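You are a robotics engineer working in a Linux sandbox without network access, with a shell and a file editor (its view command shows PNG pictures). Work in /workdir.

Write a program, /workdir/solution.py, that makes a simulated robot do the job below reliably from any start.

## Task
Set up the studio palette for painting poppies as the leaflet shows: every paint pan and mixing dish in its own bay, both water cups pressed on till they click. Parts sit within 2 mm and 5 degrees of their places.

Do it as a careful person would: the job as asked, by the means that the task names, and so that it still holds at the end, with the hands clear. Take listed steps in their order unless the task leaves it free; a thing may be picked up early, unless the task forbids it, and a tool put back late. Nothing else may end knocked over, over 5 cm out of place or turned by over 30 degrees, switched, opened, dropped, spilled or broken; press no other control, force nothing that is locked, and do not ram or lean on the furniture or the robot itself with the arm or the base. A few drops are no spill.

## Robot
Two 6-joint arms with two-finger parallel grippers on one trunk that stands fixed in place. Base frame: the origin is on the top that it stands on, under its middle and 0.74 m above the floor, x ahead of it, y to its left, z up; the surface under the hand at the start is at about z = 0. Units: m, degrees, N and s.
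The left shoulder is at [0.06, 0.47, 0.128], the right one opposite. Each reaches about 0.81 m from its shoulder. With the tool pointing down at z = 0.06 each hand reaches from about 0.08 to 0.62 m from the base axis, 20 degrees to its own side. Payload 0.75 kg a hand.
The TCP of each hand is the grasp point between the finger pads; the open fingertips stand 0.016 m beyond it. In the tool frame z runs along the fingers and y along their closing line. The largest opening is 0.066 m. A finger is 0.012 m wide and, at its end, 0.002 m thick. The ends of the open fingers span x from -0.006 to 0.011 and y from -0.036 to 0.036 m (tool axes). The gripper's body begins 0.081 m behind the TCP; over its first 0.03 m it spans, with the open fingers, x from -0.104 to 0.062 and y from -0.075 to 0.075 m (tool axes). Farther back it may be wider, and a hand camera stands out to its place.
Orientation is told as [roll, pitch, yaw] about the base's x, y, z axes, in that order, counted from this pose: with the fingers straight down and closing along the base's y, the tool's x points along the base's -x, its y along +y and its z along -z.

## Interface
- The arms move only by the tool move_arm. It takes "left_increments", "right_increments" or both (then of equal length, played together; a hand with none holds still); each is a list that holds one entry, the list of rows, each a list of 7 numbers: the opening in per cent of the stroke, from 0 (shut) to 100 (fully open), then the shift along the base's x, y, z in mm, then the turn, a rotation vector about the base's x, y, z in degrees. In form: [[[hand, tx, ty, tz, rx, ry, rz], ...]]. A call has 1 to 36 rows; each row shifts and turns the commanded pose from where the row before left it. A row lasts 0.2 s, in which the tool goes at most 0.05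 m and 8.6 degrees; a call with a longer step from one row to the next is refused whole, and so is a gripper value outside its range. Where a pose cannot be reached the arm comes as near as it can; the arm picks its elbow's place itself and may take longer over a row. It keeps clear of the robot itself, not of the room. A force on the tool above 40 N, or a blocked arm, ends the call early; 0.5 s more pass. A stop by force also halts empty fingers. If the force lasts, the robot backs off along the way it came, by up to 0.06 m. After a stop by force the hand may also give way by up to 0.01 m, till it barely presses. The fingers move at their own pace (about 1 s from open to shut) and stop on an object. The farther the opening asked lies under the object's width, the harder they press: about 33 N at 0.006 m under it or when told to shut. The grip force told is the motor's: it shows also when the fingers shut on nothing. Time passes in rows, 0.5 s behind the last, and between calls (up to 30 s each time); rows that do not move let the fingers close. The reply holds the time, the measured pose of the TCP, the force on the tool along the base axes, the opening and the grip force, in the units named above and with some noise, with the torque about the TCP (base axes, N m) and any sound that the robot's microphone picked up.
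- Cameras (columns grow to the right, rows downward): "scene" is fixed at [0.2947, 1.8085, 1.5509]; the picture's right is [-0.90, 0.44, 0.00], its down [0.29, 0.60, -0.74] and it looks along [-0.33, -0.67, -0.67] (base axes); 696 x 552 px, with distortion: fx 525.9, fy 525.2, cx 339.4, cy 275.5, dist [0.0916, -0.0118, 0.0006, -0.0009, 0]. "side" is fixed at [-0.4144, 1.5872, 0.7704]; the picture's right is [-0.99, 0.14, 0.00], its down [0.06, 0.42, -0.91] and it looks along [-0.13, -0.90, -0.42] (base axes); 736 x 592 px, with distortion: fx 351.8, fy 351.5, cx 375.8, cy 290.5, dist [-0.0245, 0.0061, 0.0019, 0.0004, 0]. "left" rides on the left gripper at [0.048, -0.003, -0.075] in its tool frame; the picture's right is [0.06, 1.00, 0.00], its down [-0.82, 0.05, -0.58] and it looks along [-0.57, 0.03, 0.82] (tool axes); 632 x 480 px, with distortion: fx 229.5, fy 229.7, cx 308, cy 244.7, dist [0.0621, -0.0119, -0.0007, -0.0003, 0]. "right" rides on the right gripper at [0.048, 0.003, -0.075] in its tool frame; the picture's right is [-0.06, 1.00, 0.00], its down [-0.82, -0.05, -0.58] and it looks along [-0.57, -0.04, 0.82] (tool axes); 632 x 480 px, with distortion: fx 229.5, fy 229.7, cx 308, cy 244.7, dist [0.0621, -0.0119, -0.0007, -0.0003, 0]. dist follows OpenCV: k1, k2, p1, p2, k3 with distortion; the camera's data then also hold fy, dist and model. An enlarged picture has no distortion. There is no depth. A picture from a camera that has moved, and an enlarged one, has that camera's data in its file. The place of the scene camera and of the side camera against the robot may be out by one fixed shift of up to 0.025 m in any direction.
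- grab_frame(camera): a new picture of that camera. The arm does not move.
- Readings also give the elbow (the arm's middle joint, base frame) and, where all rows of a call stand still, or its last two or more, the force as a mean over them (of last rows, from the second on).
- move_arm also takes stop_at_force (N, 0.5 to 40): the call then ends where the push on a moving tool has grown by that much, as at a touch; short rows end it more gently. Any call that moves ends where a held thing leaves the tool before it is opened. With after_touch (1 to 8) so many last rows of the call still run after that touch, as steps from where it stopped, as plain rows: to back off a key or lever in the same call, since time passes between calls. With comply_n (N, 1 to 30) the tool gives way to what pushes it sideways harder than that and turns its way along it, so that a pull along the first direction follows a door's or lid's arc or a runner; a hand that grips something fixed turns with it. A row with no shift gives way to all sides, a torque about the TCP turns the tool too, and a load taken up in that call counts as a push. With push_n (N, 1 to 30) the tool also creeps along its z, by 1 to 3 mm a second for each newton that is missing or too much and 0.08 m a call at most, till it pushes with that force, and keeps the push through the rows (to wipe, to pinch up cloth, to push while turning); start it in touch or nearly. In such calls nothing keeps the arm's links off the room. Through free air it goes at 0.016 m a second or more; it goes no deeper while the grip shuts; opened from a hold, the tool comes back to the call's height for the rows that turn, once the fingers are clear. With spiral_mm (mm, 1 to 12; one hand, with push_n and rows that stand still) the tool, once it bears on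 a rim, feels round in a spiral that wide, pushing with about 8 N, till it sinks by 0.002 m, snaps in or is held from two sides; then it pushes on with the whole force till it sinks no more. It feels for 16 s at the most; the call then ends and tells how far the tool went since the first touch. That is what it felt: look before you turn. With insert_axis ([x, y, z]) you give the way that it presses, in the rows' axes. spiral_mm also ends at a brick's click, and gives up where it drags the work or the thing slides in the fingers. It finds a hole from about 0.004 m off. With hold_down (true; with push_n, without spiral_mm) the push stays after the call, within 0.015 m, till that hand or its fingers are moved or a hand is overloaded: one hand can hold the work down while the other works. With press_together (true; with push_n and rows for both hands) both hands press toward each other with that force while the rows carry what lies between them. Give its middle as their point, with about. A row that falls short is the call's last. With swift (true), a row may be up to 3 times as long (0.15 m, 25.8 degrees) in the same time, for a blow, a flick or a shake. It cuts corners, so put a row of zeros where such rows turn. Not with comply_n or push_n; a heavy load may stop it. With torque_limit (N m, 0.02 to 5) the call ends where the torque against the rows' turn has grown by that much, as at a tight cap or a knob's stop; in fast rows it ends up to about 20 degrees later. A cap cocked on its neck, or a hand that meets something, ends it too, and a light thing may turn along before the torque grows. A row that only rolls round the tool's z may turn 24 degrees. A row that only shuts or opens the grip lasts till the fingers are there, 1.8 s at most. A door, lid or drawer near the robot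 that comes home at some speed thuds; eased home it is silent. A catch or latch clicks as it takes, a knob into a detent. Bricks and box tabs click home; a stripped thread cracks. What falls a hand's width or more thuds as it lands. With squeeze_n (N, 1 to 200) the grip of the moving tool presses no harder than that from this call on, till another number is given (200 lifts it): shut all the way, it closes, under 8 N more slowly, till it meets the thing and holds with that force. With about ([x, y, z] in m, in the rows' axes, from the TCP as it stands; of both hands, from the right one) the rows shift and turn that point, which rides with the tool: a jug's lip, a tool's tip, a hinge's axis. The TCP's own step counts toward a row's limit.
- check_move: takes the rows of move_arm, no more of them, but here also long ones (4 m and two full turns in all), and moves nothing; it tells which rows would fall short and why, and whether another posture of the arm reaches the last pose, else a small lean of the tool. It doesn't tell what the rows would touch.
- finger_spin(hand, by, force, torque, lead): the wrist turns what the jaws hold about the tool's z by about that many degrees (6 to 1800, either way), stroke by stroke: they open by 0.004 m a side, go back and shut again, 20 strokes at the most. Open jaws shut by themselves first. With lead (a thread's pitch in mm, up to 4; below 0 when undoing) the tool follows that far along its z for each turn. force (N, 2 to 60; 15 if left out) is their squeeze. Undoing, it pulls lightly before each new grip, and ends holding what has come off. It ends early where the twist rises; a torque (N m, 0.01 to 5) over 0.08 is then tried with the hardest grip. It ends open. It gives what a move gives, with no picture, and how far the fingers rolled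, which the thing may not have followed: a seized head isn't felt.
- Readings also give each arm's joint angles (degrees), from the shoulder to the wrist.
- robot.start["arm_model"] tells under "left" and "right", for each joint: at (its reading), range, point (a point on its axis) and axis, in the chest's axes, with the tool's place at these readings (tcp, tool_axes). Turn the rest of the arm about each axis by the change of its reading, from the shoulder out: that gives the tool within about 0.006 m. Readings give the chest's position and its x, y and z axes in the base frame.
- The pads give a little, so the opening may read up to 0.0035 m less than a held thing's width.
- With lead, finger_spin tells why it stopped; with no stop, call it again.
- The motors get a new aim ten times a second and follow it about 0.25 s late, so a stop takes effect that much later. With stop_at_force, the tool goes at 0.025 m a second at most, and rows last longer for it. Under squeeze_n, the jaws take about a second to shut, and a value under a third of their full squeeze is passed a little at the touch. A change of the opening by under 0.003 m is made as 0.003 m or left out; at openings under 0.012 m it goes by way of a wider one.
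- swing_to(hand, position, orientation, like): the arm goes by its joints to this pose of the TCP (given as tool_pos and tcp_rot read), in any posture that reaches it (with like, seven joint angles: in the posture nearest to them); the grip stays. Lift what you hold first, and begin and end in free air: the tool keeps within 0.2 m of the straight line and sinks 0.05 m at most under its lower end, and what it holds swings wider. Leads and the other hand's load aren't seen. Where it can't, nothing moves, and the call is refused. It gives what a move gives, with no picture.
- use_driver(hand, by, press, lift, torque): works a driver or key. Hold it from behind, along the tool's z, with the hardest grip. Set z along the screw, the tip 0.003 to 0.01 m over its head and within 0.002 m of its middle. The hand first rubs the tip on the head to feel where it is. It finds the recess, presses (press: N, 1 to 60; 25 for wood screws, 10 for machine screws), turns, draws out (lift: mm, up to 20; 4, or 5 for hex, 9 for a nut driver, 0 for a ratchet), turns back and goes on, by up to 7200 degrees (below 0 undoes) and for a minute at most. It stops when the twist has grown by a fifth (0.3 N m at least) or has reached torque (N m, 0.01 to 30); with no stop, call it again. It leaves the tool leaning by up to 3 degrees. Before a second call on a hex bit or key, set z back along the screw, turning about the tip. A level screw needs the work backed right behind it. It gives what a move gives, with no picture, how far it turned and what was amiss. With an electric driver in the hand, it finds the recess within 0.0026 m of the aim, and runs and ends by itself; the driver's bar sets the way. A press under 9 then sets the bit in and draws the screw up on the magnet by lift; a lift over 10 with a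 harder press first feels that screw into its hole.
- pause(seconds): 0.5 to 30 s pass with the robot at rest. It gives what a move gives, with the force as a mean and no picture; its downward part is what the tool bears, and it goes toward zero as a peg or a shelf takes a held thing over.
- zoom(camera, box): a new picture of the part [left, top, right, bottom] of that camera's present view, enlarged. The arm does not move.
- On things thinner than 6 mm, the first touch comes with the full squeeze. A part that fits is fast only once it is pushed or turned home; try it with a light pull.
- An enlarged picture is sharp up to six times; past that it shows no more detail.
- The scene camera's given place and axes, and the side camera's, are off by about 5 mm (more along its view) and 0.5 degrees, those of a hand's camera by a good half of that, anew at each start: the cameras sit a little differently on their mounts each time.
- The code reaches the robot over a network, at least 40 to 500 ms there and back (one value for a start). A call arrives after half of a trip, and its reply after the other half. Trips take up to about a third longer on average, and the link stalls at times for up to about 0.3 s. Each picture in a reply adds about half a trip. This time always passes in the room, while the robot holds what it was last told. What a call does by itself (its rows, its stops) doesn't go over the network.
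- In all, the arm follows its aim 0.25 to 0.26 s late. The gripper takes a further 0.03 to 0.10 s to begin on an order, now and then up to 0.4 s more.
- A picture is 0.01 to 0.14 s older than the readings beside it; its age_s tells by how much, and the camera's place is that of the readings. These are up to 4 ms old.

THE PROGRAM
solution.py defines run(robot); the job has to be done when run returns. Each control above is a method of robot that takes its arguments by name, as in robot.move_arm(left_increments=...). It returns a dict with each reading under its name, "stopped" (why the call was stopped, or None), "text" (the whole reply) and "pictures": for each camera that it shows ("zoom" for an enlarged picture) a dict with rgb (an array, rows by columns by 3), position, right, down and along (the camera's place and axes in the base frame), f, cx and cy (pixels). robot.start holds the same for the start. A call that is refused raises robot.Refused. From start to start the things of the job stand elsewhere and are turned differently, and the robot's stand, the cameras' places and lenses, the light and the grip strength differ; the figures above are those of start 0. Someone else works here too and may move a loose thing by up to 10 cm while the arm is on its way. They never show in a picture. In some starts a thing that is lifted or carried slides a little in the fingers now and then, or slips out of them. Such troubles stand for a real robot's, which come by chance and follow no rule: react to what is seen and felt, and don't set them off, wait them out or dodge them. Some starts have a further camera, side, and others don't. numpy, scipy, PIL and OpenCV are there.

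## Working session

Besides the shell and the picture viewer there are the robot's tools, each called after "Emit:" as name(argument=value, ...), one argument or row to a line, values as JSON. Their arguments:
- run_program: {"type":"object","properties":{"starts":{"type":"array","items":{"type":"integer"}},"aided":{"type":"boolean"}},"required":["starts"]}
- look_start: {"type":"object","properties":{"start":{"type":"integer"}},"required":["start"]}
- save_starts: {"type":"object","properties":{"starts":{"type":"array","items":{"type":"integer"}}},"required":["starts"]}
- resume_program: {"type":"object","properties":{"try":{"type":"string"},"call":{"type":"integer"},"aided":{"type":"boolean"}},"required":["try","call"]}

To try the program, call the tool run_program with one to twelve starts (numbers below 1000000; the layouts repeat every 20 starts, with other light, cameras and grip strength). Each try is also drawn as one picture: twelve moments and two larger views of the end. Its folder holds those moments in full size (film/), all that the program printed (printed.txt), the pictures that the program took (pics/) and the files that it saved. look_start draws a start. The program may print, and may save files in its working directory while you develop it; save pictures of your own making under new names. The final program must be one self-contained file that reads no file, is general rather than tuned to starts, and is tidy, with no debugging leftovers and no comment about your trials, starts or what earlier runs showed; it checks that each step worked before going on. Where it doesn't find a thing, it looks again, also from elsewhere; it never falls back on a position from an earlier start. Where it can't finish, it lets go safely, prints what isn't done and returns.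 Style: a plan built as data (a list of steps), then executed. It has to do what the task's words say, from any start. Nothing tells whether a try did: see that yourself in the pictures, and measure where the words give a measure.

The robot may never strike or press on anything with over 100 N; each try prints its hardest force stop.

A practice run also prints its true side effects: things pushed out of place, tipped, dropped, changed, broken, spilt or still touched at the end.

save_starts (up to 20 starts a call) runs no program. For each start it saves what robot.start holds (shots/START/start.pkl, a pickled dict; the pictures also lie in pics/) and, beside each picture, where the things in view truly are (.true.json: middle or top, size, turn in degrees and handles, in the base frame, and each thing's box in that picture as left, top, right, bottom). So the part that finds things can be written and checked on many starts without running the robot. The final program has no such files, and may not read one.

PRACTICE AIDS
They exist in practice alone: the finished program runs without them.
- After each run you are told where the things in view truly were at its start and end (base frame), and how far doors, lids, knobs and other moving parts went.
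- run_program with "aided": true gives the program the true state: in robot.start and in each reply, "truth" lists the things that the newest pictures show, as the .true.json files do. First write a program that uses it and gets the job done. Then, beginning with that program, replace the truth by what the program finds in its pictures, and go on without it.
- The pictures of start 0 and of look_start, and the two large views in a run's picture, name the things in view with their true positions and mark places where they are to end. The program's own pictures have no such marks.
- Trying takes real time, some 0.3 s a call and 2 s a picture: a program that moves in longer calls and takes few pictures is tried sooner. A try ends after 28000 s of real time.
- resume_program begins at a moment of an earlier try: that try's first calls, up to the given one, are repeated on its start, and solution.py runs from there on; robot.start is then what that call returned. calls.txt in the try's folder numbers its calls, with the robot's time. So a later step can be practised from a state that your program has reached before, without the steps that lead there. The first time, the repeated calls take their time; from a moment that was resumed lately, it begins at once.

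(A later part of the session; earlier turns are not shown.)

```bash
cd /workdir && cat dev/p1_geom.py dev/p2_vision.py
```

```text
"""Set up the studio palette: ten paint pans, two mixing dishes and two water cups.

The hand cameras find the palette, which also serves to calibrate each arm, and chart the table. Then one part
after the other is taken, checked in the fingers, eased into its place and inspected; the cups are pressed till
they click. A part that has been moved or has slipped out is looked for again. Units: metres, radians, newtons.
"""

import contextlib
import copy
import functools
import itertools
import math

import cv2
import numpy as np
from scipy import ndimage
from scipy.optimize import least_squares, linear_sum_assignment
from scipy.spatial.transform import Rotation

MM = 0.001
DEG = math.pi / 180


# ---------------------------------------------------------------- poses and kinematics

def frame(turn=np.eye(3), place=(0, 0, 0)):
    pose = np.eye(4)
    pose[:3, :3], pose[:3, 3] = turn, place
    return pose


def shift(x=0.0, y=0.0, z=0.0):
    return frame(place=(x, y, z))


def rx(angle):
    c, s = math.cos(angle), math.sin(angle)
    return np.array([[1, 0, 0], [0, c, -s], [0, s, c]])


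def ry(angle):
    c, s = math.cos(angle), math.sin(angle)
    return np.array([[c, 0, s], [0, 1, 0], [-s, 0, c]])


def rz(angle):
    c, s = math.cos(angle), math.sin(angle)
    return np.array([[c, -s, 0], [s, c, 0], [0, 0, 1]])


def level(x, y, yaw, z=0.0):
    """A pose that does not lean."""
    return frame(rz(yaw), (x, y, z))


def flat(pose, z=0.0):
    """The pose laid level at that height."""
    return level(pose[0, 3], pose[1, 3], yaw_of(pose), z)


def inverse(pose):
    return frame(pose[:3, :3].T, -pose[:3, :3].T @ pose[:3, 3])


def apply(pose, points):
    return np.asarray(points) @ pose[:3, :3].T + pose[:3, 3]


def from_vector(vector):
    return frame(Rotation.from_rotvec(vector[3:]).as_matrix(), vector[:3])


def to_vector(pose):
    return np.r_[pose[:3, 3], Rotation.from_matrix(pose[:3, :3]).as_rotvec()]


def yaw_of(pose):
    return math.atan2(pose[1, 0], pose[0, 0])


def lean_of(pose):
    return math.acos(min(1.0, pose[2, 2]))


def wrap(angle, period=2 * math.pi):
    return (angle + period / 2) % period - period / 2


def apart(a, b):
    """Distance of two poses across the table."""
    return math.hypot(a[0, 3] - b[0, 3], a[1, 3] - b[1, 3])


def between(a, b, step, turn):
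    """Poses along the straight way from a (left out) to b."""
    way = b[:3, 3] - a[:3, 3]
    spin = Rotation.from_matrix(b[:3, :3] @ a[:3, :3].T).as_rotvec()
    count = max(1, math.ceil(np.linalg.norm(way) / step), math.ceil(np.linalg.norm(spin) / turn))
    return [frame(Rotation.from_rotvec(spin * k / count).as_matrix() @ a[:3, :3], a[:3, 3] + way * k / count)
            for k in range(1, count + 1)]


DOWN = np.diag([-1.0, 1.0, -1.0])


def facing(yaw, tilt=0.0, roll=0.0):
    """Tool axes with the camera looking along yaw, and the fingertips swung that way by tilt."""
    return rz(yaw) @ ry(-tilt) @ rx(roll) @ DOWN


SHOULDER = {"left": np.array([0.06, 0.47, 0.128]), "right": np.array([0.06, -0.47, 0.128])}
UPPER_ARM, FOREARM, WRIST_TO_TCP = np.array([0.05955, 0.0, 0.3]), 0.3, 0.1997


def skeleton(side, q):
    """Elbow, wrist and tool pose at the joint angles q."""
    upper = rz(q[0]) @ ry(q[1])
    elbow = SHOULDER[side] + upper @ UPPER_ARM
    fore = upper @ ry(q[2])
    wrist = elbow + FOREARM * fore[:, 2]
    hand = fore @ rz(q[3]) @ ry(q[4]) @ rz(q[5])
    return elbow, wrist, frame(hand, wrist + WRIST_TO_TCP * hand[:, 2])


def tool_at(side, q):
    return skeleton(side, q)[2]


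def joints_for(side, pose):
    """Joint angles, elbow up, for a tool pose; the arm is taken as stretched where the pose is too far."""
    wrist = pose[:3, 3] - WRIST_TO_TCP * pose[:3, 2] - SHOULDER[side]
    out = math.hypot(wrist[0], wrist[1])
    upper, span = math.hypot(UPPER_ARM[0], UPPER_ARM[2]), math.hypot(out, wrist[2])
    line, kink = math.atan2(out, wrist[2]), math.atan2(UPPER_ARM[0], UPPER_ARM[2])
    first = line - math.acos(min(1.0, (upper ** 2 + span ** 2 - FOREARM ** 2) / (2 * upper * span)))
    second = line + math.acos(max(-1.0, min(1.0, (FOREARM ** 2 + span ** 2 - upper ** 2) / (2 * FOREARM * span))))
    waist = math.atan2(wrist[1], wrist[0])
    hand = (rz(waist) @ ry(second)).T @ pose[:3, :3]
    return np.array([waist, first - kink, second - first + kink, math.atan2(hand[1, 2], hand[0, 2]),
                     math.acos(max(-1.0, min(1.0, hand[2, 2]))), math.atan2(hand[2, 1], -hand[2, 0])])


# ---------------------------------------------------------------- pictures

FAINT, FEWEST = 0.012, 12  # the weakest edge that counts; the fewest outline points worth fitting
NUDGES = [from_vector(1e-5 * axis) for axis in np.eye(6)]


class View:
    """One picture of a hand camera, with the best estimate of where the camera was."""

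    def __init__(self, picture, masked=True):
        self.rgb = picture["rgb"]
        self.height, self.width = self.rgb.shape[:2]
        self.focal = np.array([picture["f"], picture.get("fy", picture["f"])])
        self.centre = np.array([picture["cx"], picture["cy"]])
        self.dist = np.array(picture.get("dist", np.zeros(5)), float)
        u, _, v = np.linalg.svd(np.array([picture["right"], picture["down"], picture["along"]]).T)
        self.told = frame(u @ v, picture["position"])
        self.pose = self.told
        self.tool = self.joints = self.tint = None
        self.light = np.log(self.rgb.mean(2, dtype=np.float32) + 8)
        self.clear = ~robot_in(self.rgb) if masked else np.ones(self.light.shape, bool)

    @property
    def colour(self):
        return np.log(self.rgb.astype(np.float32) + 8)

    def pixels(self, points):
        return self.project(apply(inverse(self.pose), points))

    def project(self, local):
        depth = np.maximum(local[..., 2], 1e-3)
        x, y = np.clip(local[..., 0] / depth, -2, 2), np.clip(local[..., 1] / depth, -2, 2)
        k1, k2, p1, p2 = self.dist[:4]
        r2 = x * x + y * y
        bend = 1 + k1 * np.minimum(r2, 4) + k2 * np.minimum(r2, 4) ** 2
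        bent = np.stack([x * bend + 2 * p1 * x * y + p2 * (r2 + 2 * x * x),
                         y * bend + p1 * (r2 + 2 * y * y) + 2 * p2 * x * y], -1)
        return np.where(local[..., 2:] > 1e-3, bent * self.focal + self.centre, -1e4)

    def shows(self, pixels, border=4):
        """Which of these pixels lie in the picture and are not hidden by the robot."""
        seen = ((pixels[..., 0] >= border) & (pixels[..., 0] < self.width - border - 1)
                & (pixels[..., 1] >= border) & (pixels[..., 1] < self.height - border - 1))
        seen[seen] = self.clear[pixels[seen][:, 1].astype(int), pixels[seen][:, 0].astype(int)]
        return seen

    def without(self, solids):
        """The same view, with what lies behind the solids with these corners taken as hidden."""
        view, mask = copy.copy(self), np.zeros(self.clear.shape, np.uint8)
        for corners in solids:
            if apply(inverse(self.pose), corners)[:, 2].min() > 0.005:
                cv2.fillConvexPoly(mask, cv2.convexHull(self.pixels(corners).round().astype(np.int32)), 1)
        view.clear = self.clear & (cv2.dilate(mask, np.ones((7, 7), np.uint8)) == 0)
        return view

    def scale_at(self, point):
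        """Pixels to the metre at that point."""
        return self.focal[0] / max(0.02, apply(inverse(self.pose), point)[2])

    def flatten(self, image, plane, half, step):
        """The image as seen from straight above the plane (rows along its y), and where it is valid."""
        xs, ys = (np.arange(-round(h / step), round(h / step) + 1) * step for h in half)
        grid = np.stack([*np.meshgrid(xs, ys), np.zeros((len(ys), len(xs)))], -1)
        pixels = self.pixels(apply(plane, grid)).astype(np.float32)
        blur = 0.4 * step * self.scale_at(plane[:3, 3])
        if blur > 0.5:
            image = cv2.GaussianBlur(image, (0, 0), min(blur, 8))
        return sample(image, pixels), self.shows(pixels, 1)


def robot_in(rgb):
    """The black areas that reach in from the picture's border."""
    soft = cv2.GaussianBlur(rgb.astype(np.float32), (0, 0), 1.5)
    black = (soft.max(2) < 0.36 * np.percentile(soft.max(2), 90)) & (np.ptp(soft, axis=2) < 0.45 * soft.max(2))
    rest = ndimage.binary_fill_holes(~ndimage.binary_opening(black, np.ones((5, 5))))
    return cv2.dilate((~rest).astype(np.uint8), np.ones((9, 9), np.uint8)) > 0


def hue(colour):
    """The part of a logarithmic colour that shadows leave alone."""
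    return colour - colour.mean(-1, keepdims=True)


def sample(image, pixels):
    pixels = pixels.astype(np.float32)
    return cv2.remap(image, pixels[..., 0], pixels[..., 1], cv2.INTER_LINEAR, borderMode=cv2.BORDER_REPLICATE)


class Outline:
    """Points on level edges of a thing, each with the direction in which the picture gets brighter.

    Points marked as ridges lie on thin bright lines instead.
    """

    def __init__(self, points, normals, ridges=False):
        self.points, self.normals = np.array(points, float), np.array(normals, float)
        self.ridges = np.broadcast_to(ridges, len(self.points))

    def __add__(self, other):
        return Outline(np.r_[self.points, other.points], np.r_[self.normals, other.normals],
                       np.r_[self.ridges, other.ridges])

    def only(self, keep):
        return Outline(self.points[keep], self.normals[keep], self.ridges[keep])

    def averted(self, eye):
        """Which points have their bright side turned away from the eye."""
        return ((eye - self.points) * self.normals).sum(1) < 0

    def moved(self, pose):
        return Outline(apply(pose, self.points), self.normals @ pose[:3, :3].T, self.ridges)

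    def cells(self, step):
        return math.ceil(np.linalg.norm(self.points[:, :2], axis=1).max() / step) + 1


def rectangle(size, z, step, trim, centre=(0.0, 0.0), outward=1, ridge=False):
    points, normals = [], []
    for axis, sign in itertools.product((0, 1), (1, -1)):
        reach = size[1 - axis] / 2 - trim
        for along in np.linspace(-reach, reach, int(2 * reach / step) + 1):
            point, normal = np.array([*centre, z]), np.zeros(3)
            point[axis] += sign * size[axis] / 2
            point[1 - axis] += along
            normal[axis] = sign * outward
            points.append(point)
            normals.append(normal)
    return Outline(points, normals, ridge)


def circle(radius, z, count, centre=(0.0, 0.0), outward=1):
    angles = np.arange(count) * 2 * math.pi / count
    normals = np.stack([np.cos(angles), np.sin(angles), np.zeros(count)], 1)
    return Outline(normals * radius + [*centre, z], normals * outward)


def edge_offsets(image, pixels, across, reach, ridges, width):
    """Along each direction, the offset and strength of the best rise, or of the best ridge of that width."""
    spare = math.ceil(reach + 3 + 2 * width * ridges.any())
    offsets = np.arange(-spare, spare + 0.1, 0.5)
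    lines = pixels[:, None] + offsets[None, :, None] * across[:, None]
    along = np.stack([-across[:, 1], across[:, 0]], 1)[:, None]
    profile = sum(sample(image, lines + k * along) for k in (-2, -1, 0, 1, 2)) / 5
    response, sigma = 2 * ndimage.gaussian_filter1d(profile, 1.8, axis=1, order=1), max(2.0, width)
    response[ridges] = -ndimage.gaussian_filter1d(profile[ridges], sigma, axis=1, order=2, truncate=5) * sigma ** 2
    inside = np.abs(offsets) <= reach + 0.5
    response, offsets = response[:, inside], offsets[inside]
    best = np.argmax(response * np.exp(-0.5 * (offsets / reach) ** 2), 1).clip(1, len(offsets) - 2)
    before, peak, after = (response[np.arange(len(best)), best + k] for k in (-1, 0, 1))
    fine = 0.25 * (before - after) / np.minimum(before - 2 * peak + after, -1e-9)
    return offsets[best] + fine.clip(-0.5, 0.5), peak


class Fit:
    """A pose found in a picture: how many outline points were in view, which share of them it met, and how clearly."""

    def __init__(self, pose, count=0, share=0.0, merit=0.0):
        self.pose, self.count, self.share, self.merit = pose, count, share, merit


class Edges:
    """The edges that an image shows within reach of an outline at that pose."""

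    def __init__(self, view, image, outline, pose, reach):
        self.view, self.camera, scale = view, inverse(view.pose), view.scale_at(pose[:3, 3])
        reach = max(1.5, reach * scale)
        pixels, ahead, aside = (view.project(apply(self.camera @ pose, outline.points + extra))
                                for extra in (0, 1e-4 * outline.normals, 1e-4 * np.cross([0, 0, 1], outline.normals)))
        seen = view.shows(pixels)
        self.points = outline.points[seen]
        if len(self.points) < FEWEST:
            return
        pixels, ahead, aside = pixels[seen], ahead[seen] - pixels[seen], aside[seen] - pixels[seen]
        across = np.stack([aside[:, 1], -aside[:, 0]], 1) / (np.linalg.norm(aside, axis=1, keepdims=True) + 1e-12)
        self.across = across * np.sign((across * ahead).sum(1))[:, None]
        offsets, strength = edge_offsets(image, pixels, self.across, reach, outline.ridges[seen], 1.5 * MM * scale)
        self.pixels, self.strength, self.strong = pixels + offsets[:, None] * self.across, strength, strength > FAINT
        self.noise, self.near = max(0.4, 0.12 * MM * scale, reach / 4), max(0.8, 0.35 * MM * scale)

    def misses(self, pose):
        return ((self.view.project(apply(self.camera @ pose, self.points)) - self.pixels) * self.across).sum(1)

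    def pull(self, pose):
        """The normal equations for a small change of the pose."""
        miss = self.misses(pose)
        slope = np.stack([(self.misses(pose @ nudge) - miss) / 1e-5 for nudge in NUDGES])
        weight = self.strong / (self.noise ** 2 + miss ** 2) * min(1.0, 60 / len(miss))
        return (slope * weight) @ np.c_[slope.T, miss]


def track(sights, pose, slack, reaches):
    """Pull an outline onto the edges in (view, image, outline) sights; slack limits each of the six coordinates."""
    expected, stiffness = pose, np.diag(np.array(slack, float) ** -2)
    for reach in reaches:
        found = [edges for edges in (Edges(*sight, pose, reach) for sight in sights) if len(edges.points) >= FEWEST]
        if not found:
            return Fit(pose)
        for _ in range(3):
            pull = sum(edges.pull(pose) for edges in found)
            stray = stiffness @ to_vector(inverse(expected) @ pose)
            pose = pose @ from_vector(-np.linalg.solve(pull[:, :6] + stiffness, pull[:, 6] + stray))
    met = np.concatenate([(np.abs(edges.misses(pose)) < edges.near) & edges.strong for edges in found])
    strength = np.concatenate([edges.strength for edges in found])[met]
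    return Fit(pose, len(met), met.mean(), np.sum(strength / (strength + 2 * FAINT)))


def slopes(flat, valid, soft):
    """Directions of the edges in a flattened image; strong edges count no more than clear ones."""
    flat = cv2.GaussianBlur(flat, (0, 0), 0.8)
    slope = np.stack([cv2.Sobel(flat, cv2.CV_32F, 1, 0), cv2.Sobel(flat, cv2.CV_32F, 0, 1)], -1) / 8
    return slope / (np.linalg.norm(slope, axis=2, keepdims=True) + soft) * valid[..., None]


def matches(flat, valid, outline, step, turns, keep):
    """Where in a flattened image the outline meets most edges: (share met, level pose about the image's middle)."""
    field, cells = slopes(flat, valid, 0.03).astype(np.float32), outline.cells(step)
    best, turn = -1, 0
    for angle in turns:
        stamp = np.zeros((2 * cells + 1, 2 * cells + 1, 2), np.float32)
        spots = np.round(outline.points @ rz(angle).T / step).astype(int) + cells
        np.add.at(stamp, (spots[:, 1], spots[:, 0]), (outline.normals @ rz(angle).T)[:, :2])
        score = cv2.matchTemplate(field, stamp, cv2.TM_CCORR) / len(spots)
        best, turn = np.maximum(best, score), np.where(score > best, angle, turn)
    peaks = np.argwhere(best == ndimage.maximum_filter(best, 7))
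    return [(best[row, column], level((column - best.shape[1] // 2) * step, (row - best.shape[0] // 2) * step,
                                      turn[row, column]))
            for row, column in peaks[np.argsort(-best[tuple(peaks.T)])[:keep]]]


def search(view, image, outline, around, half, step, turns, keep):
    """The poses within half of around, turned by one of turns, at which the outline best meets the picture."""
    plane = around @ shift(z=outline.points[:, 2].mean())
    flat, valid = view.flatten(image, plane, [h + outline.cells(step) * step for h in half], step)
    return [around @ pose for _, pose in matches(flat, valid, outline, step, turns, keep)]
```

```bash
cd /workdir && cat dev/p3_things.py dev/p8_run.py; cat dev/hooks.py; cat dev/summ.py; cat dev/endcheck.py
```

```text
# ---------------------------------------------------------------- the palette and its parts

PALETTE_SIZE, PALETTE_TOP, BAY_FLOOR = (0.246, 0.176), 0.013, 0.007
PEG_RADIUS, PEG_TOP = 0.006, 0.020
AFAR = 0.22  # from this distance on, a thin rim is seen as a line

# How far a fit may stray from its guess: along x, y, z and about x, y, z.
LOOSE = [0.05, 0.05, 0.05, 0.2, 0.2, 0.2]
LYING = [0.02, 0.02, 0.5 * MM, 0.15 * DEG, 0.15 * DEG, 0.2]
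FALLEN = [0.01, 0.01, 0.01, 0.25, 0.25, 0.2]
LEANS = [frame(turn(angle * DEG)) for turn, angle in ((rx, 0), (rx, 22), (rx, -22), (ry, 22), (ry, -22))]


def paleness(view):
    """An image that is bright where the picture has little colour."""
    return np.exp(-np.ptp(cv2.GaussianBlur(view.colour, (0, 0), 0.6) - view.tint, axis=2)).astype(np.float32)


class Part:
    """A loose part. Its origin is the middle of its underside; place is where that goes on the palette.

    Seated, it stands at the height floor and within play of its place. The fingertips reach down to tip above its
    underside, across it at one of turns, and press with squeeze. Turned by period it looks the same.
    """

    floor, tip, play, squeeze = BAY_FLOOR, 8.5 * MM, 1.8 * MM, 25

    def __init__(self, name, place, colour):
        self.name, self.place, self.colour = name, place, np.array(colour)
        self.pose, self.on_palette = None, self.seat(np.eye(4))
        self.sure = self.seated = self.clicked = False
        self.misses = []
        self.radius = np.linalg.norm(self.footprint()[0])

    def seat(self, palette):
        return palette @ shift(*self.place, self.floor)

    def top(self, pose):
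        return apply(pose, [0, 0, self.size[2]])

    def alike(self, pose):
        """The poses in which it looks the same."""
        return [pose @ level(0, 0, turn * DEG) for turn in range(0, 360, self.period)]

    def images(self, view):
        return [view.light]

    def socket(self):
        """The edges of its empty place on the palette."""
        return rectangle(np.add(self.size[:2], MM), PALETTE_TOP, 3 * MM, 1.5 * MM, self.place)

    def footprint(self):
        return np.array([[1, 1, 0], [1, -1, 0], [-1, -1, 0], [-1, 1, 0]]) * self.size / 2

    def corners(self, pose):
        return apply(pose, np.r_[self.footprint(), self.footprint() + [0, 0, self.size[2]]])

    def fit(self, views, guesses, slack, reaches):
        """The best fit of its outlines from these first guesses; the farther from the first, the less likely."""
        layers = [self.images(view) for view in views]

        def sights(guess):
            return [(view, *pair) for view, images in zip(views, layers)
                    for pair in zip(images, self.outlines(apply(inverse(guess), view.pose[:3, 3])))]

        fits = [track(sights(guess), guess, slack, reaches) for guess in guesses]
        return max(fits, key=lambda fit: fit.merit * (1 - apart(fit.pose, guesses[0]) / 0.12))

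    def spot(self, view, near, slack):
        guesses = search(view, self.images(view)[0], self.rim, near, (0.014, 0.014), 0.7 * MM, self.askew, 3)
        rough = near @ flat(inverse(near) @ self.fit([view], [near, *guesses], slack, [1.5 * MM, MM]).pose)
        return self.fit([view], [rough @ shift(x * MM) for x in (0, 2, -2)], slack, [1.5 * MM, MM, 0.5 * MM])

    def find(self, view, near):
        """Where it lies on the same plane as near, if that is within a finger's width of it."""
        fit = self.spot(view, near, LYING)
        found, eye = inverse(near) @ fit.pose, apply(inverse(near), view.pose[:3, 3])
        top = eye + (self.top(found) - eye) * (eye[2] - self.size[2]) / (eye[2] - self.top(found)[2])
        return Fit(near @ level(top[0], top[1], yaw_of(found)), fit.count, fit.share)

    def measure(self, views, near):
        """Where it lies, how high and how it leans, if its top is about where that of near is."""
        top, down = level(*self.top(near)[:2], yaw_of(near), self.top(near)[2]), shift(z=-self.size[2])
        guesses = [near, *(top @ lean @ down for lean in LEANS)]
        return self.fit(views, guesses, FALLEN, [4 * MM, 3 * MM, 2 * MM, MM, 0.6 * MM])

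    def rests(self, pose, seat):
        """Whether it is down in its seat; if it is not, an edge of it is up on the rim or on the peg."""
        off = inverse(seat) @ pose
        return (np.linalg.norm(self.top(off)[:2]) < 6 * MM and abs(wrap(yaw_of(off), self.period * DEG)) < 10 * DEG
                and apply(off, self.footprint())[:, 2].max() < 3.8 * MM)


class Pan(Part):
    size, turns, period, dip = (0.026, 0.036, 0.016), (0, 90), 180, 2.8 * MM
    rim, askew = rectangle((0.0228, 0.0328), 0.0161, MM, 2.5 * MM), np.arange(-15, 16, 3) * DEG

    @property
    def grey(self):
        return np.linalg.norm(hue(self.colour)) < 0.1

    def images(self, view):
        return [view.light if self.grey else paleness(view)]

    def outlines(self, eye):
        """A colour ends a little lower than the rim, which hides its near edges; grey blends with the dark wall."""
        edges = self.rim.only(slice(None))
        edges.points[edges.averted(eye) & (not self.grey), 2] -= 0.6 * MM
        return [edges]


class Dish(Part):
    size, turns, period, dip = (0.082, 0.056, 0.016), (0, 180), 360, 4.2 * MM
    rim = (rectangle((0.077, 0.051), 0.0155, 1.5 * MM, 5 * MM)
           + rectangle((0.081, 0.055), 0.0155, 1.5 * MM, 6 * MM, outward=-1))
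    askew = np.arange(-9, 10, 1.5) * DEG

    def __init__(self, name, place, colour, dividers=()):
        super().__init__(name, place, colour)
        self.walls = [-0.036, *dividers, 0.036]

    def outlines(self, eye):
        """As much of the bright floor as the walls leave in sight, and the rim.

        From afar the rim is a line; from close by it is a band, whose edge against a wall that shows is sharper.
        """
        rim = rectangle((0.079, 0.053), 0.0154, 1.5 * MM, 5 * MM, ridge=True)
        if np.linalg.norm(eye) < AFAR:
            wall = rectangle((0.0774, 0.0512), 0.0158, 1.5 * MM, 5 * MM)
            rim = wall.only(wall.averted(eye)) + rim.only(~rim.averted(eye))
        floor = rectangle((0.0704, 0.0443), 0.0043, 1.5 * MM, 2 * MM, outward=-1)
        over = floor.points + (eye - floor.points) * 0.012 / (eye[2] - 0.0043)
        seen = np.digitize(over[:, 0], self.walls) == np.digitize(floor.points[:, 0], self.walls)
        return [rim + floor.only(seen & (np.abs(over[:, 1]) < 0.023))]


class Cup(Part):
    size, turns, period = (0.042, 0.042, 0.038), (0,), 15
    floor, tip, play, squeeze = PALETTE_TOP, 16 * MM, 2.5 * MM, 200
    rim, askew = circle(0.0184, 0.0372, 90), [0.0]

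    def images(self, view):
        return [view.colour[..., 2].copy(), view.colour[..., 0].copy()]

    def outlines(self, eye):
        """The mouth shows in the blue; from close by, the far side of the rim and the near wall show in the red."""
        if np.linalg.norm(eye) > AFAR:
            return [circle(0.0182, 0.0378, 90)]
        rim, wall = circle(0.021, 0.0372, 90), circle(0.0208, 0.0065, 90)
        toward = rim.normals @ eye
        return [self.rim, rim.only(toward < -0.35 * math.hypot(eye[0], eye[1])) + wall.only(toward > 0.027)]

    def find(self, view, near):
        """Where it stands, and how high, which the size of its mouth tells."""
        return self.spot(view, near, [0.02, 0.02, 2 * MM, 1e-4, 1e-4, 1e-4])

    def socket(self):
        return circle(PEG_RADIUS, PEG_TOP, 24, self.place)

    def footprint(self):
        return circle(self.size[0] / 2, 0, 16).points


def palette_outline(parts):
    outline = rectangle(PALETTE_SIZE, PALETTE_TOP, 3 * MM, 12 * MM, outward=-1)
    return sum((part.socket() for part in parts if not part.seated), outline)


def paint_outlines(view, parts, palette):
    """The edges of the paint in the seated pans, in the palette's frame."""
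    return [part.outlines(apply(inverse(palette @ part.on_palette), view.pose[:3, 3]))[0].only(slice(0, None, 3))
            .moved(part.on_palette) for part in parts if part.seated and isinstance(part, Pan)]


def palette_sights(view, parts, palette):
    """What shows where the palette is: its own edges, where no part hides them, and the paint in its pans."""
    solids = [part.corners(part.seat(palette) if part.seated else part.pose)
              for part in parts if part.seated or part.sure]
    sights, paints = [(view.without(solids), view.light, palette_outline(parts))], paint_outlines(view, parts, palette)
    return sights + [(view, paleness(view), sum(paints[1:], paints[0]))] if paints else sights


def find_palette(view, parts, around, half, turns):
    """The palette as the camera sees it, without trusting the camera's pose."""
    outline = sum(paint_outlines(view, parts, around), palette_outline(parts))
    fits = [track([(view, view.light, outline)], guess, LOOSE, [6 * MM, 5 * MM, 4 * MM, 3 * MM, 2 * MM, MM])
            for guess in search(view, view.light, outline, around, half, 3 * MM, turns, 12)]
    return max(fits, key=lambda fit: fit.count * (fit.share - 0.5))


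def leaflet_parts():
    """The parts in the leaflet's order; colours are logarithms of red, green and blue against the table's."""
    plain = [[0.10, -0.03, -0.07], [0.10, 0.01, -0.11], [0.07, 0.03, -0.10]]
    divided = [[-0.05, -0.01, 0.06], [0.07, 0.03, -0.10], [0.02, -0.02, 0.00]]
    return [Pan("scarlet pan", (-0.099, 0.062), (0.22, -0.95, -1.09)),
            Pan("rose pan", (-0.063, 0.062), (0.24, -0.53, -0.15)),
            Pan("sienna pan", (-0.027, 0.062), (-0.38, -0.90, -1.26)),
            Pan("orange pan", (0.009, 0.062), (0.29, -0.35, -1.45)),
            Pan("lemon pan", (0.045, 0.062), (0.28, 0.14, -2.04)),
            Pan("grey pan", (-0.099, -0.062), (-0.60, -0.62, -0.61)),
            Pan("ultramarine pan", (-0.063, -0.062), (-1.09, -0.88, -0.06)),
            Pan("turquoise pan", (-0.027, -0.062), (-1.18, -0.09, -0.06)),
            Pan("sap green pan", (0.009, -0.062), (-0.81, -0.28, -1.09)),
            Pan("violet pan", (0.045, -0.062), (-0.48, -1.01, -0.20)),
            Dish("plain dish", (-0.0715, 0.0), plain),
            Dish("divided dish", (0.0175, 0.0), divided, dividers=(-0.0125, 0.0125)),
            Cup("first water cup", (0.095, 0.04), (-1.18, -0.93, -0.71)),
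            Cup("second water cup", (0.095, -0.04), (-1.18, -0.93, -0.71))]


# ---------------------------------------------------------------- the plan

TRIES = 8


def carry_out(robot, job, step, *arguments):
    """Do one step, getting over troubles on the way. Tells whether it is done."""
    for _ in range(TRIES):
        try:
            if job.troubled:
                job.recover()
            step(*arguments)
            return True
        except (Trouble, robot.Refused) as trouble:
            job.troubled = True
            print("Trouble:", trouble)
    return False


def run(robot):
    job = Job(robot)
    plan = [("find the palette and its parts", job.get_bearings)]
    for part in job.parts:
        plan.append((f"put the {part.name} in its place", job.seat, part))
        if isinstance(part, Cup):
            plan.append((f"press the {part.name} till it clicks", job.press, part))
    plan.append(("look over the finished palette", job.review))
    for done, (_, *step) in enumerate(plan):
        if not carry_out(robot, job, *step):
            print("Not done:", "; ".join(title for title, *_ in plan[done:]))
            break
    carry_out(robot, job, job.clear_hands)

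# ---- development only
import resource, pickle, time, traceback, builtins
LOG = []; TRACE = []
np.set_printoptions(suppress=True, linewidth=200)
def fmt(x):
    if isinstance(x, (np.ndarray, list, tuple)) and len(x) and isinstance(x[0], (float, np.floating)): return '[' + ' '.join(f'{v:.1f}' for v in x) + ']'
    return f'{x:.2f}' if isinstance(x, (float, np.floating)) else str(x)
def trace(*a): TRACE.append(f'{S.get("robot").n if S.get("robot") else 0:4d} ' + ' '.join(map(fmt, a)))
def note(*a): trace(*a); print(TRACE[-1])
def mmdeg(M): return to_vector(M) / ([MM] * 3 + [DEG] * 3)
S = {}
class Logged:
    def __init__(s, robot):
        s._r = robot; s.start = robot.start; s.Refused = robot.Refused; s.truth = {}; s.n = 0; s.pics = 0; S['robot'] = s
        for t in robot.start.get('truth') or []: s.truth[t['name']] = t
    def __getattr__(s, name):
        def call(**k):
            r = getattr(s._r, name)(**k); s.n += 1; s.pics += len(r.get('pictures') or {}); s.last = r
            LOG.append(dict(n=s.n, name=name, k=k, r={a: b for a, b in r.items() if a not in ('pictures', 'text')}))
            if r.get('stopped'): note('STOPPED', r['stopped'][:70], np.array(r['left_force']), np.array(r['right_force']), r.get('heard'))
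            if r.get('heard'): trace('heard', r['heard'])
            return r
        return call
def wrapm(cls, name, after):
    f = getattr(cls, name)
    def g(self, *a, **k):
        r = f(self, *a, **k); after(self, r, *a, **k); return r
    setattr(cls, name, g)
def wrapf(name, after):
    f = globals()[name]
    def g(*a, **k):
        r = f(*a, **k); after(r, *a, **k); return r
    globals()[name] = g
def _look(arm, v, box=None):
    r = S['robot'].last; p = dict(list(r['pictures'].values())[0]); ok, j = cv2.imencode('.png', p['rgb']); p['rgb'] = j.tobytes(); job = S['job']
    v.n = S['robot'].n; st = traceback.extract_stack(limit=7)
    LOG.append(dict(name='view', n=v.n, pic=p, zoom=box is not None, side=arm.side, pose=v.pose, tool=v.tool, joints=v.joints, tint=arm.tint, by=[f.name for f in st], truth=r.get('truth'),
                    palette=job.palette, parts=[(q.pose, q.seated) for q in job.parts], hold=job.hold and (job.hold.part.name, job.hold.inside), cal=(arm.base, arm.errors, arm.mount, arm.camera)))
wrapm(Arm, 'look', _look)
def _fit(part, f, views, guesses, slack, reaches):
    view = views[0]
    trace('   fit', part.name, f.count, f.share, mmdeg(inverse(guesses[0]) @ f.pose)); LOG.append(dict(name='fit', n=getattr(view, 'n', 0), part=part.name, pose=f.pose, share=f.share, guesses=guesses, slack=slack))
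wrapm(Part, 'fit', _fit)
def _bring(h, r, *poses, **k):
    trace('   bring', (inverse(poses[-1]) @ h.pose)[:3, 3] / MM, mmdeg(inverse(poses[-1]) @ h.pose)[3:], 'z', h.pose[2, 3] / MM - h.part.floor / MM, 'F', np.array(h.arm.reply[h.arm.side + '_force']))
wrapm(Hold, 'bring', _bring)
wrapm(Hold, '__init__', lambda h, r, *a: trace('  held', mmdeg(h.grip.tool @ h.inside), 'w', h.arm.width / MM))
_check = Hold.check
def __check(h):
    a = h.inside; _check(h)
    if a is not h.inside: trace('  SLID', h.part.name, mmdeg(inverse(a) @ h.inside), 'w', h.arm.width / MM)
Hold.check = __check
wrapm(Arm, 'push', lambda a, r, load: trace('   load', load, a.pose[:3, 3] / MM, 'F', np.array(a.reply[a.side + '_force']), 'w', a.width / MM))
def _follow(a, r, path, rest=2, touching=False):
    e = a.pose[:3, 3] - a.tool(path[-1])[:3, 3]
    if touching and 'press' in [f.name for f in traceback.extract_stack(limit=5)]: trace('   touch', e / MM, a.pose[:3, 3] / MM, 'F', np.array(a.reply[a.side + '_force']), 'w', a.width / MM)
    elif not touching and np.linalg.norm(e) > 4 * MM: trace('   MISS', a.side, e / MM, (a.joints - path[-1]) / DEG)
    elif not touching and S.get('all'): trace('     free', e / MM)
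wrapm(Arm, 'follow', _follow)
wrapm(Arm, 'settle', lambda a, r, pose, *b: trace('   settle', r, (a.pose - pose)[:3, 3] / MM))
S['all'] = False
wrapm(Arm, 'calibrate', lambda a, r, sights, pal: len(sights) > 4 and trace('cal', a.side, len(sights), r[1], a.errors / DEG, mmdeg(r[0])))
wrapf('choose_grip', lambda r, part, *a: trace('nogrip', part.name) if r is None else trace('grip', part.name, r[0].arm.side, r[0].tilt, r[0].width / MM, r[0].plain, mmdeg(r[1])))
_track = track
def track(sights, pose, slack, reaches):
    f = _track(sights, pose, slack, reaches)
    if traceback.extract_stack(limit=2)[0].name in ('follow_palette',): trace('   palette', f.count, f.share, mmdeg(inverse(pose) @ f.pose))
    return f
def truth_of(part, pose):
    ts = [t for e in LOG[-40:] if e['name'] == 'view' for t in e['truth'] or [] if (part.name.split()[0] if not isinstance(part, Cup) else 'cup') in t['name']][::-1]
    t = min(ts[:2] if isinstance(part, Cup) else ts[:1], key=lambda t: np.linalg.norm(np.subtract(t['centre'], pose[:3, 3])), default=None)
    return t and f"true {t['centre']} yaw {t['yaw']} tilt {t['tilt']}"
def _located(job, r, part, views):
    if not part.sure: return note('  NOT FOUND', part.name, len(views), truth_of(part, part.pose if part.pose is not None else np.eye(4)))
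    note('  found', part.name, len(views), apply(part.pose, [0, 0, part.size[2] / 2]) / MM, yaw_of(part.pose) / DEG, lean_of(part.pose) / DEG, 'seated' * int(part.seated), truth_of(part, part.pose))
wrapm(Job, 'locate', _located)
wrapm(Job, 'check_seats', lambda job, r: trace('seats', sum(p.seated for p in job.parts)))
wrapm(Part, 'rests', lambda p, r, pose, seat: trace('   rests', p.name, r, np.linalg.norm(p.top(inverse(seat) @ pose)[:2]) / MM, apply(inverse(seat) @ pose, p.footprint())[:, 2].max() / MM))
wrapm(Job, 'chart', lambda job, r, views: LOG.append(dict(name='fixed', fixed=job.fixed.astype(np.float16), palette=job.palette, parts=[q.pose for q in job.parts])))
_init = Job.__init__
def __init(self, robot): S['job'] = self; _init(self, robot)
Job.__init__ = __init
_trouble = Trouble.__init__
def __trouble(self, text): _trouble(self, text); trace('TROUBLE', text)
Trouble.__init__ = __trouble
_run = run
def run(robot):
    robot = Logged(robot); t0 = time.time()
    try: _run(robot)
    except Exception: note(traceback.format_exc()[-900:])
    finally:
        note('END seated', sum(p.seated for p in S['job'].parts), 'pics', robot.pics, 't', robot.last.get('t'), 'real', time.time() - t0, 'MB', resource.getrusage(resource.RUSAGE_SELF).ru_maxrss // 1000, 'cpu', time.process_time())
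        pickle.dump(LOG, open('log.pkl', 'wb')); open('trace.txt', 'w').write('\n'.join(TRACE) + '\n')
exec(open('/workdir/dev/lib.py').read())
import re
def endstate(L):
    T={}
    for e in [e for e in L if e['name']=='view'][-6:]:
        for t in e['truth'] or []: T[t['name']+(str(np.round(np.array(t['centre'][:2])/.03)) if 'cup' in t['name'] else '')]=t
    if 'studio palette' not in T: return 'no truth'
    t=T['studio palette']; pal=level(*t['centre'][:2],t['yaw']*DEG); bad=[]; worst=0
    for p in leaflet_parts():
        c=[t for k,t in T.items() if (p.name.split()[0] if not isinstance(p,Cup) else 'cup') in k]; want=apply(p.seat(pal),[0,0,p.size[2]/2])
        t=min(c,key=lambda t:np.linalg.norm(t['centre']-want),default=None)
        if t is None: bad.append(p.name+'?'); continue
        d=t['centre']-want; worst=max(worst,np.hypot(*d[:2]))
        if np.hypot(*d[:2])>2.6*MM or abs(d[2])>.6*MM or t['tilt']>2 or abs(wrap(t['yaw']*DEG-yaw_of(pal),p.period*DEG))>(2.5 if p.period>20 else 99)*DEG: bad.append(p.name)
    return f'OK {worst/MM:.1f}' if not bad else 'BAD '+','.join(bad)
for d in sorted(sum((glob.glob(f'/workdir/runs/{a}*') for a in sys.argv[1:]),[])):
    run=os.path.basename(d); L=load(run); tr=open(d+'/trace.txt').read().split('\n')
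    sl=[round(float(l.split('[')[1].split()[2]),1) for l in tr if 'SLID' in l]
    F=max(np.linalg.norm(e['r'][s+'_force']) for e in L if 'r' in e and 'left_force' in e['r'] for s in('left','right'))
    ins=[];k=0
    for l in tr:
        if 'bring' in l: k+=1
        if ' grip ' in l or 'END' in l: ins+=[k]*(k>0); k=0
    loads=[tr[i+1].split()[2] if 'load' in tr[i+1] else '?' for i,l in enumerate(tr) if 'heard' in l and 'snap' in l]
    print(run,f'L{int(run.split("start")[1])%20}',endstate(L),'slid',sl,'F',round(F),'brings',''.join(np.base_repr(min(k,35),36) for k in ins),'click',loads,'miss',sum('MISS' in l for l in tr),
          'rest',max([float(l.split()[-1]) for l in tr if 'rests' in l],default=0),[l.split('TROUBLE')[1][:40] for l in tr if 'TROUBLE' in l][:6])
"""stdin: one line per start: start palx paly palyaw, then 14 x (x y z yaw) in mm / degrees"""
import sys, math, numpy as np
P=[(-99,62),(-63,62),(-27,62),(9,62),(45,62),(-99,-62),(-63,-62),(-27,-62),(9,-62),(45,-62),(-71.5,0),(17.5,0),(95,40),(95,-40)]
for line in sys.stdin:
    v=[float(x) for x in line.replace(';',' ').split()]
    if not v: continue
    s,px,py,pw=v[:4]; a=np.array(v[4:]).reshape(14,4); c,n=math.cos(math.radians(pw)),math.sin(math.radians(pw))
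    loc=(a[:,:2]-[px,py])@np.array([[c,-n],[n,c]])
    if loc[12,1]<0: loc[[12,13]]=loc[[13,12]]
    d=loc-P; raw=np.linalg.norm(d,axis=1)
    # the palette's turn is told in whole degrees: fit what is left of it
    Pn=np.array(P,float); perp=np.c_[-Pn[:,1],Pn[:,0]]; t=np.clip((d*perp).sum()/(perp*perp).sum(),-math.radians(.5),math.radians(.5))
    e=np.linalg.norm(d-t*perp,axis=1)
    yaw=[abs((w-pw+p/2)%p-p/2) for w,p in zip(a[:12,3],[180]*10+[360]*2)]
    print(int(s),'max off %.1f (raw %.1f) mm'%(e.max(),raw.max()),'yaw',max(yaw),'z',set(a[:12,2]),set(a[12:,2]))
```

```bash
cd /workdir && cat dev/p4_arm.py; ls runs | tail -8
```

```text
# ---------------------------------------------------------------- an arm

STROKE = 0.066
SIGHT = np.array([-math.sin(8 * DEG), 0, math.cos(8 * DEG)])  # where the camera looks past the fingers, tool axes
LOADS = (8, 13, 18, 22, 26, 30, 34)  # the forces with which a cup is pressed, one after the other

# For each joint: torque to the radian; sag to the metre of lever; lag; more lag to the metre of lever; step to a row.
STIFFNESS = np.array([100, 230, 300, 78, 37, 10])
SAG = np.array([0, 2.1, 1.55, 8, 5, 0]) * DEG
FRICTION = np.array([0.11, 0, 0, 0.2, 0.21, 0.19]) * DEG
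LOADED_FRICTION = np.array([0, 1.54, 1.36, 0, 0, 0]) * DEG
PACE = np.array([3.5, 2, 3, 7, 7, 7]) * DEG


class Trouble(Exception):
    """A step did not work."""


def paced(path):
    """The path of joint angles, without its start, in steps that the joints follow closely."""
    return [q for a, b in zip(path, path[1:])
            for q in np.linspace(a, b, 1 + max(1, math.ceil(np.max(np.abs(b - a) / PACE))))[1:]]


class Arm:
    """One arm, commanded in true poses: it makes up for its joints' errors and for their friction."""

    def __init__(self, robot, side):
        self.robot, self.side = robot, side
        self.errors = np.zeros(6)
        self.base, self.mount = np.eye(4), np.eye(4)
        self.sense = self.pushed = self.stuck = np.zeros(6)
        self.learnt = np.zeros((2, 6))
        self.opening, self.tint, self.heard = STROKE, np.zeros(3), ""
        self.read(robot.start)
        self.aim, self.astray = self.reading, True
        self.camera = inverse(self.reading) @ View(robot.start["pictures"][side]).told

    def read(self, reply):
        self.reply = reply
        turn = Rotation.from_euler("xyz", reply[self.side + "_tcp_rot"], degrees=True).as_matrix() @ DOWN
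        self.reading = frame(turn, reply[self.side + "_tool_pos"])
        self.joints = joints_for(self.side, self.reading)
        self.width = reply[self.side + "_gripper_width"]
        self.heard += str(reply.get("heard") or "")

    @property
    def pose(self):
        return self.tool(self.joints)

    @property
    def clicked(self):
        return "snap" in self.heard or "click" in self.heard

    def tool(self, q):
        """Where the tool truly is when the joints read q."""
        return self.base @ tool_at(self.side, q + self.errors)

    def solve(self, pose):
        """What the joints read when the tool truly is at that pose."""
        return joints_for(self.side, inverse(self.base) @ pose) - self.errors

    def send(self, aims, **options):
        """Play these commanded poses, one to a row. A call that ends early or short leaves the aim astray."""
        rows = []
        for aim in aims:
            for pose in between(self.aim, aim, 0.049, 8.4 * DEG):
                way = np.round((pose[:3, 3] - self.aim[:3, 3]) / MM, 1)
                spin = np.round(Rotation.from_matrix(pose[:3, :3] @ self.aim[:3, :3].T).as_rotvec(degrees=True), 1)
                self.aim = frame(Rotation.from_rotvec(spin, degrees=True).as_matrix() @ self.aim[:3, :3],
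                                 self.aim[:3, 3] + way * MM)
                rows.append([round(100 * self.opening / STROKE, 1), *way.tolist(), *spin.tolist()])
        for first in range(0, len(rows), 36):
            self.read(self.robot.move_arm(**{self.side + "_increments": [rows[first:first + 36]]}, **options))
            if self.reply["stopped"] or any("out of reach" in key for key in self.reply):
                self.astray, self.sense, self.stuck = True, np.zeros(6), np.zeros(6)
                self.aim = tool_at(self.side, self.joints + self.lead(self.joints))
                raise Trouble(self.reply["stopped"] or "the arm fell short")

    def levers(self, q):
        """For each joint, the lever of the arm's weight and that of a downward push of the tool."""
        def heights(angles):
            elbow, wrist, tool = skeleton(self.side, angles + self.errors)
            return np.array([0.3 * elbow[2] + 0.7 * wrist[2] + 0.3 * tool[2, 3], tool[2, 3]])

        return np.transpose([(heights(q) - heights(q + 1e-4 * axis)) / 1e-4 for axis in np.eye(6)])

    def lead(self, q):
        """How far ahead each joint must be told to go, for its sag and its friction."""
        weight = self.levers(q)[0]
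        return (self.sense * (FRICTION + LOADED_FRICTION * np.abs(weight)) - SAG * weight
                + (self.learnt * [1 + self.sense, 1 - self.sense]).sum(0) / 2)

    def push(self, load):
        """Bear straight down with that force on what the tool rests on."""
        q, lever = self.joints, self.levers(self.joints)[1]
        self.sense, self.stuck = np.clip(lever / 0.05, -1, 1), np.zeros(6)
        self.send([tool_at(self.side, q + self.lead(q) + load * lever / STIFFNESS)] * 4)

    def press(self):
        """Bear down harder and harder, till something clicks or the robot stops, and ease off."""
        with contextlib.suppress(Trouble):
            for load in LOADS:
                if not self.clicked:
                    self.push(load)
            self.push(0)

    def follow(self, path, rest=2, touching=False):
        """Run through joint readings. A move that touches nothing teaches how the joints lag."""
        start = last = self.joints
        aims, stuck = [], self.stuck
        for q in paced([start, *path]):
            self.sense, last = np.clip(self.sense + (q - last) / (0.08 * DEG), -1, 1), q
            stuck = stuck * (np.abs(self.sense) == 1) * (self.sense * self.pushed > 0)
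            extra = stuck * np.exp(-(np.abs(q - start) / (0.8 * DEG)) ** 2)
            aims.append(tool_at(self.side, q + self.lead(q) + extra))
        self.send(aims + aims[-1:] * rest)
        miss = np.clip(last - self.joints + extra, -0.6 * DEG, 0.6 * DEG) * (np.abs(self.sense) == 1)
        miss *= not (touching or self.astray)
        lesson = 0.2 * miss * (np.abs(self.joints - start) > 0.5 * DEG)
        self.learnt += lesson * [self.sense > 0, self.sense < 0]
        self.stuck, self.pushed = miss - lesson, self.sense

    def settle(self, pose, across, upward, tries=6):
        """Nudge the joints till the tool is that near to the pose. Tells whether it got there."""
        for left in reversed(range(tries + 1)):
            off = (self.pose - pose)[:3, 3]
            if math.hypot(off[0], off[1]) < across and abs(off[2]) < upward:
                return True
            if left:
                self.follow([self.solve(shift(z=np.clip(off[2], -upward / 2, upward / 2)) @ pose)], rest=1)
        return False

    def line(self, *poses, step=0.03, **options):
        path, last = [], self.pose
        for pose in poses:
            path += [self.solve(part) for part in between(last, pose, step, 200 * step * DEG)]
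            last = pose
        self.follow(path, **options)

    def sweep(self, pose):
        """Go to a pose with all joints turning evenly."""
        self.follow([self.solve(pose)])

    def swing(self, pose):
        """Go to a pose by the robot's own means, after which its commanded pose is known."""
        angles = Rotation.from_matrix(pose[:3, :3] @ DOWN).as_euler("xyz", degrees=True)
        self.read(self.robot.swing_to(hand=self.side, position=pose[:3, 3].tolist(), orientation=angles.tolist(),
                                      like=list(self.reply[self.side + "_joint angles"])))
        if self.reply["stopped"]:
            self.aim = self.reading
            raise Trouble(self.reply["stopped"])
        self.aim, self.astray = pose, False

    def regain(self):
        """In free air: make sure of the commanded pose, if it has gone astray."""
        if self.astray:
            with contextlib.suppress(self.robot.Refused):
                self.swing(self.aim)

    def fingers(self, opening, **options):
        self.opening = min(STROKE, opening)
        self.send([self.aim] * 4, **options)

    def look(self, box=None):
        reply = (self.robot.grab_frame(camera=self.side) if box is None
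                 else self.robot.zoom(camera=self.side, box=[float(edge) for edge in box]))
        view = View(reply["pictures"][self.side if box is None else "zoom"], masked=box is None)
        view.joints = joints_for(self.side, view.told @ inverse(self.camera))
        return self.place(view)

    def place(self, view):
        view.tool, view.tint = self.tool(view.joints), self.tint
        view.pose = view.tool @ self.camera @ self.mount
        return view

    def look_at(self, point, radius):
        """An enlarged picture that holds everything within radius of the point."""
        lens = self.robot.start["pictures"][self.side]
        height, width = lens["rgb"].shape[:2]
        local = apply(inverse(self.pose @ self.camera @ self.mount), point)
        local[2] = max(local[2], 0.02)
        middle = local[:2] / local[2] * lens["f"] + [lens["cx"], lens["cy"]]
        tall = np.clip(radius * lens["f"] * np.linalg.norm(local) / local[2] ** 2, height / 10, height / 2.4)
        half = np.array([tall * width / height, tall])
        middle = np.clip(middle, half, [width, height] - half)
        return self.look([*(middle - half), *(middle + half)])

    def calibrate(self, sights, palette):
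        """Fit the arm's stand, joint errors and camera mount to (joint readings, palette in the camera) pairs.

        Gives the palette's pose anew, and each pair's misfit.
        """
        spread = np.r_[np.array([6, 6, 3]) * MM, np.array([0.3, 0.3, 1.5, 0.5, 0.5, 3, 3, 3]) * DEG,
                       [4 * MM] * 3, [0.3 * DEG] * 3, 0.05, 0.05, 0.15]
        foot = shift(*SHOULDER[self.side])

        def unpack(z):
            x = z * spread
            return (foot @ from_vector(x[:6]) @ inverse(foot), np.r_[0, x[6:11]], from_vector(x[11:17]),
                    palette @ level(*x[17:]))

        def misfit(z):
            base, errors, mount, lying = unpack(z)
            rows = [z]
            for q, seen in sights:
                miss = inverse(lying) @ base @ tool_at(self.side, q + errors) @ self.camera @ mount @ seen
                rows.append(to_vector(miss) / ([0.25 * MM] * 3 + [0.06 * DEG] * 3))
            return np.concatenate(rows)

        result = least_squares(misfit, least_squares(misfit, np.zeros(20)).x, loss="soft_l1", f_scale=2, max_nfev=20)
        self.base, self.errors, self.mount, lying = unpack(result.x)
        return lying, np.abs(result.fun[20:].reshape(-1, 6)).max(1)


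def aimed(wrist, target, yaw, aside, camera):
    """The tool pose with that wrist point whose camera has the target in its free field, aside of the middle."""
    sight, turn = rx(aside) @ SIGHT, facing(yaw)
    for _ in range(8):
        pose = frame(turn, wrist + WRIST_TO_TCP * turn[:, 2])
        way = target - (pose @ camera)[:3, 3]
        turn = Rotation.from_rotvec(0.6 * np.cross(turn @ sight, way / np.linalg.norm(way))).as_matrix() @ turn
    return frame(turn, wrist + WRIST_TO_TCP * turn[:, 2])


def eyeing(eye, target, yaw, camera):
    """The tool pose that puts the camera at eye, with the target in its free field."""
    turn = Rotation.align_vectors([target - eye], [facing(yaw) @ SIGHT])[0].as_matrix() @ facing(yaw)
    return frame(turn, eye - turn @ camera[:3, 3])
034_start109
035_start106
035_start107
036_start110
036_start111
036_start112
036_start113
036_start114
```

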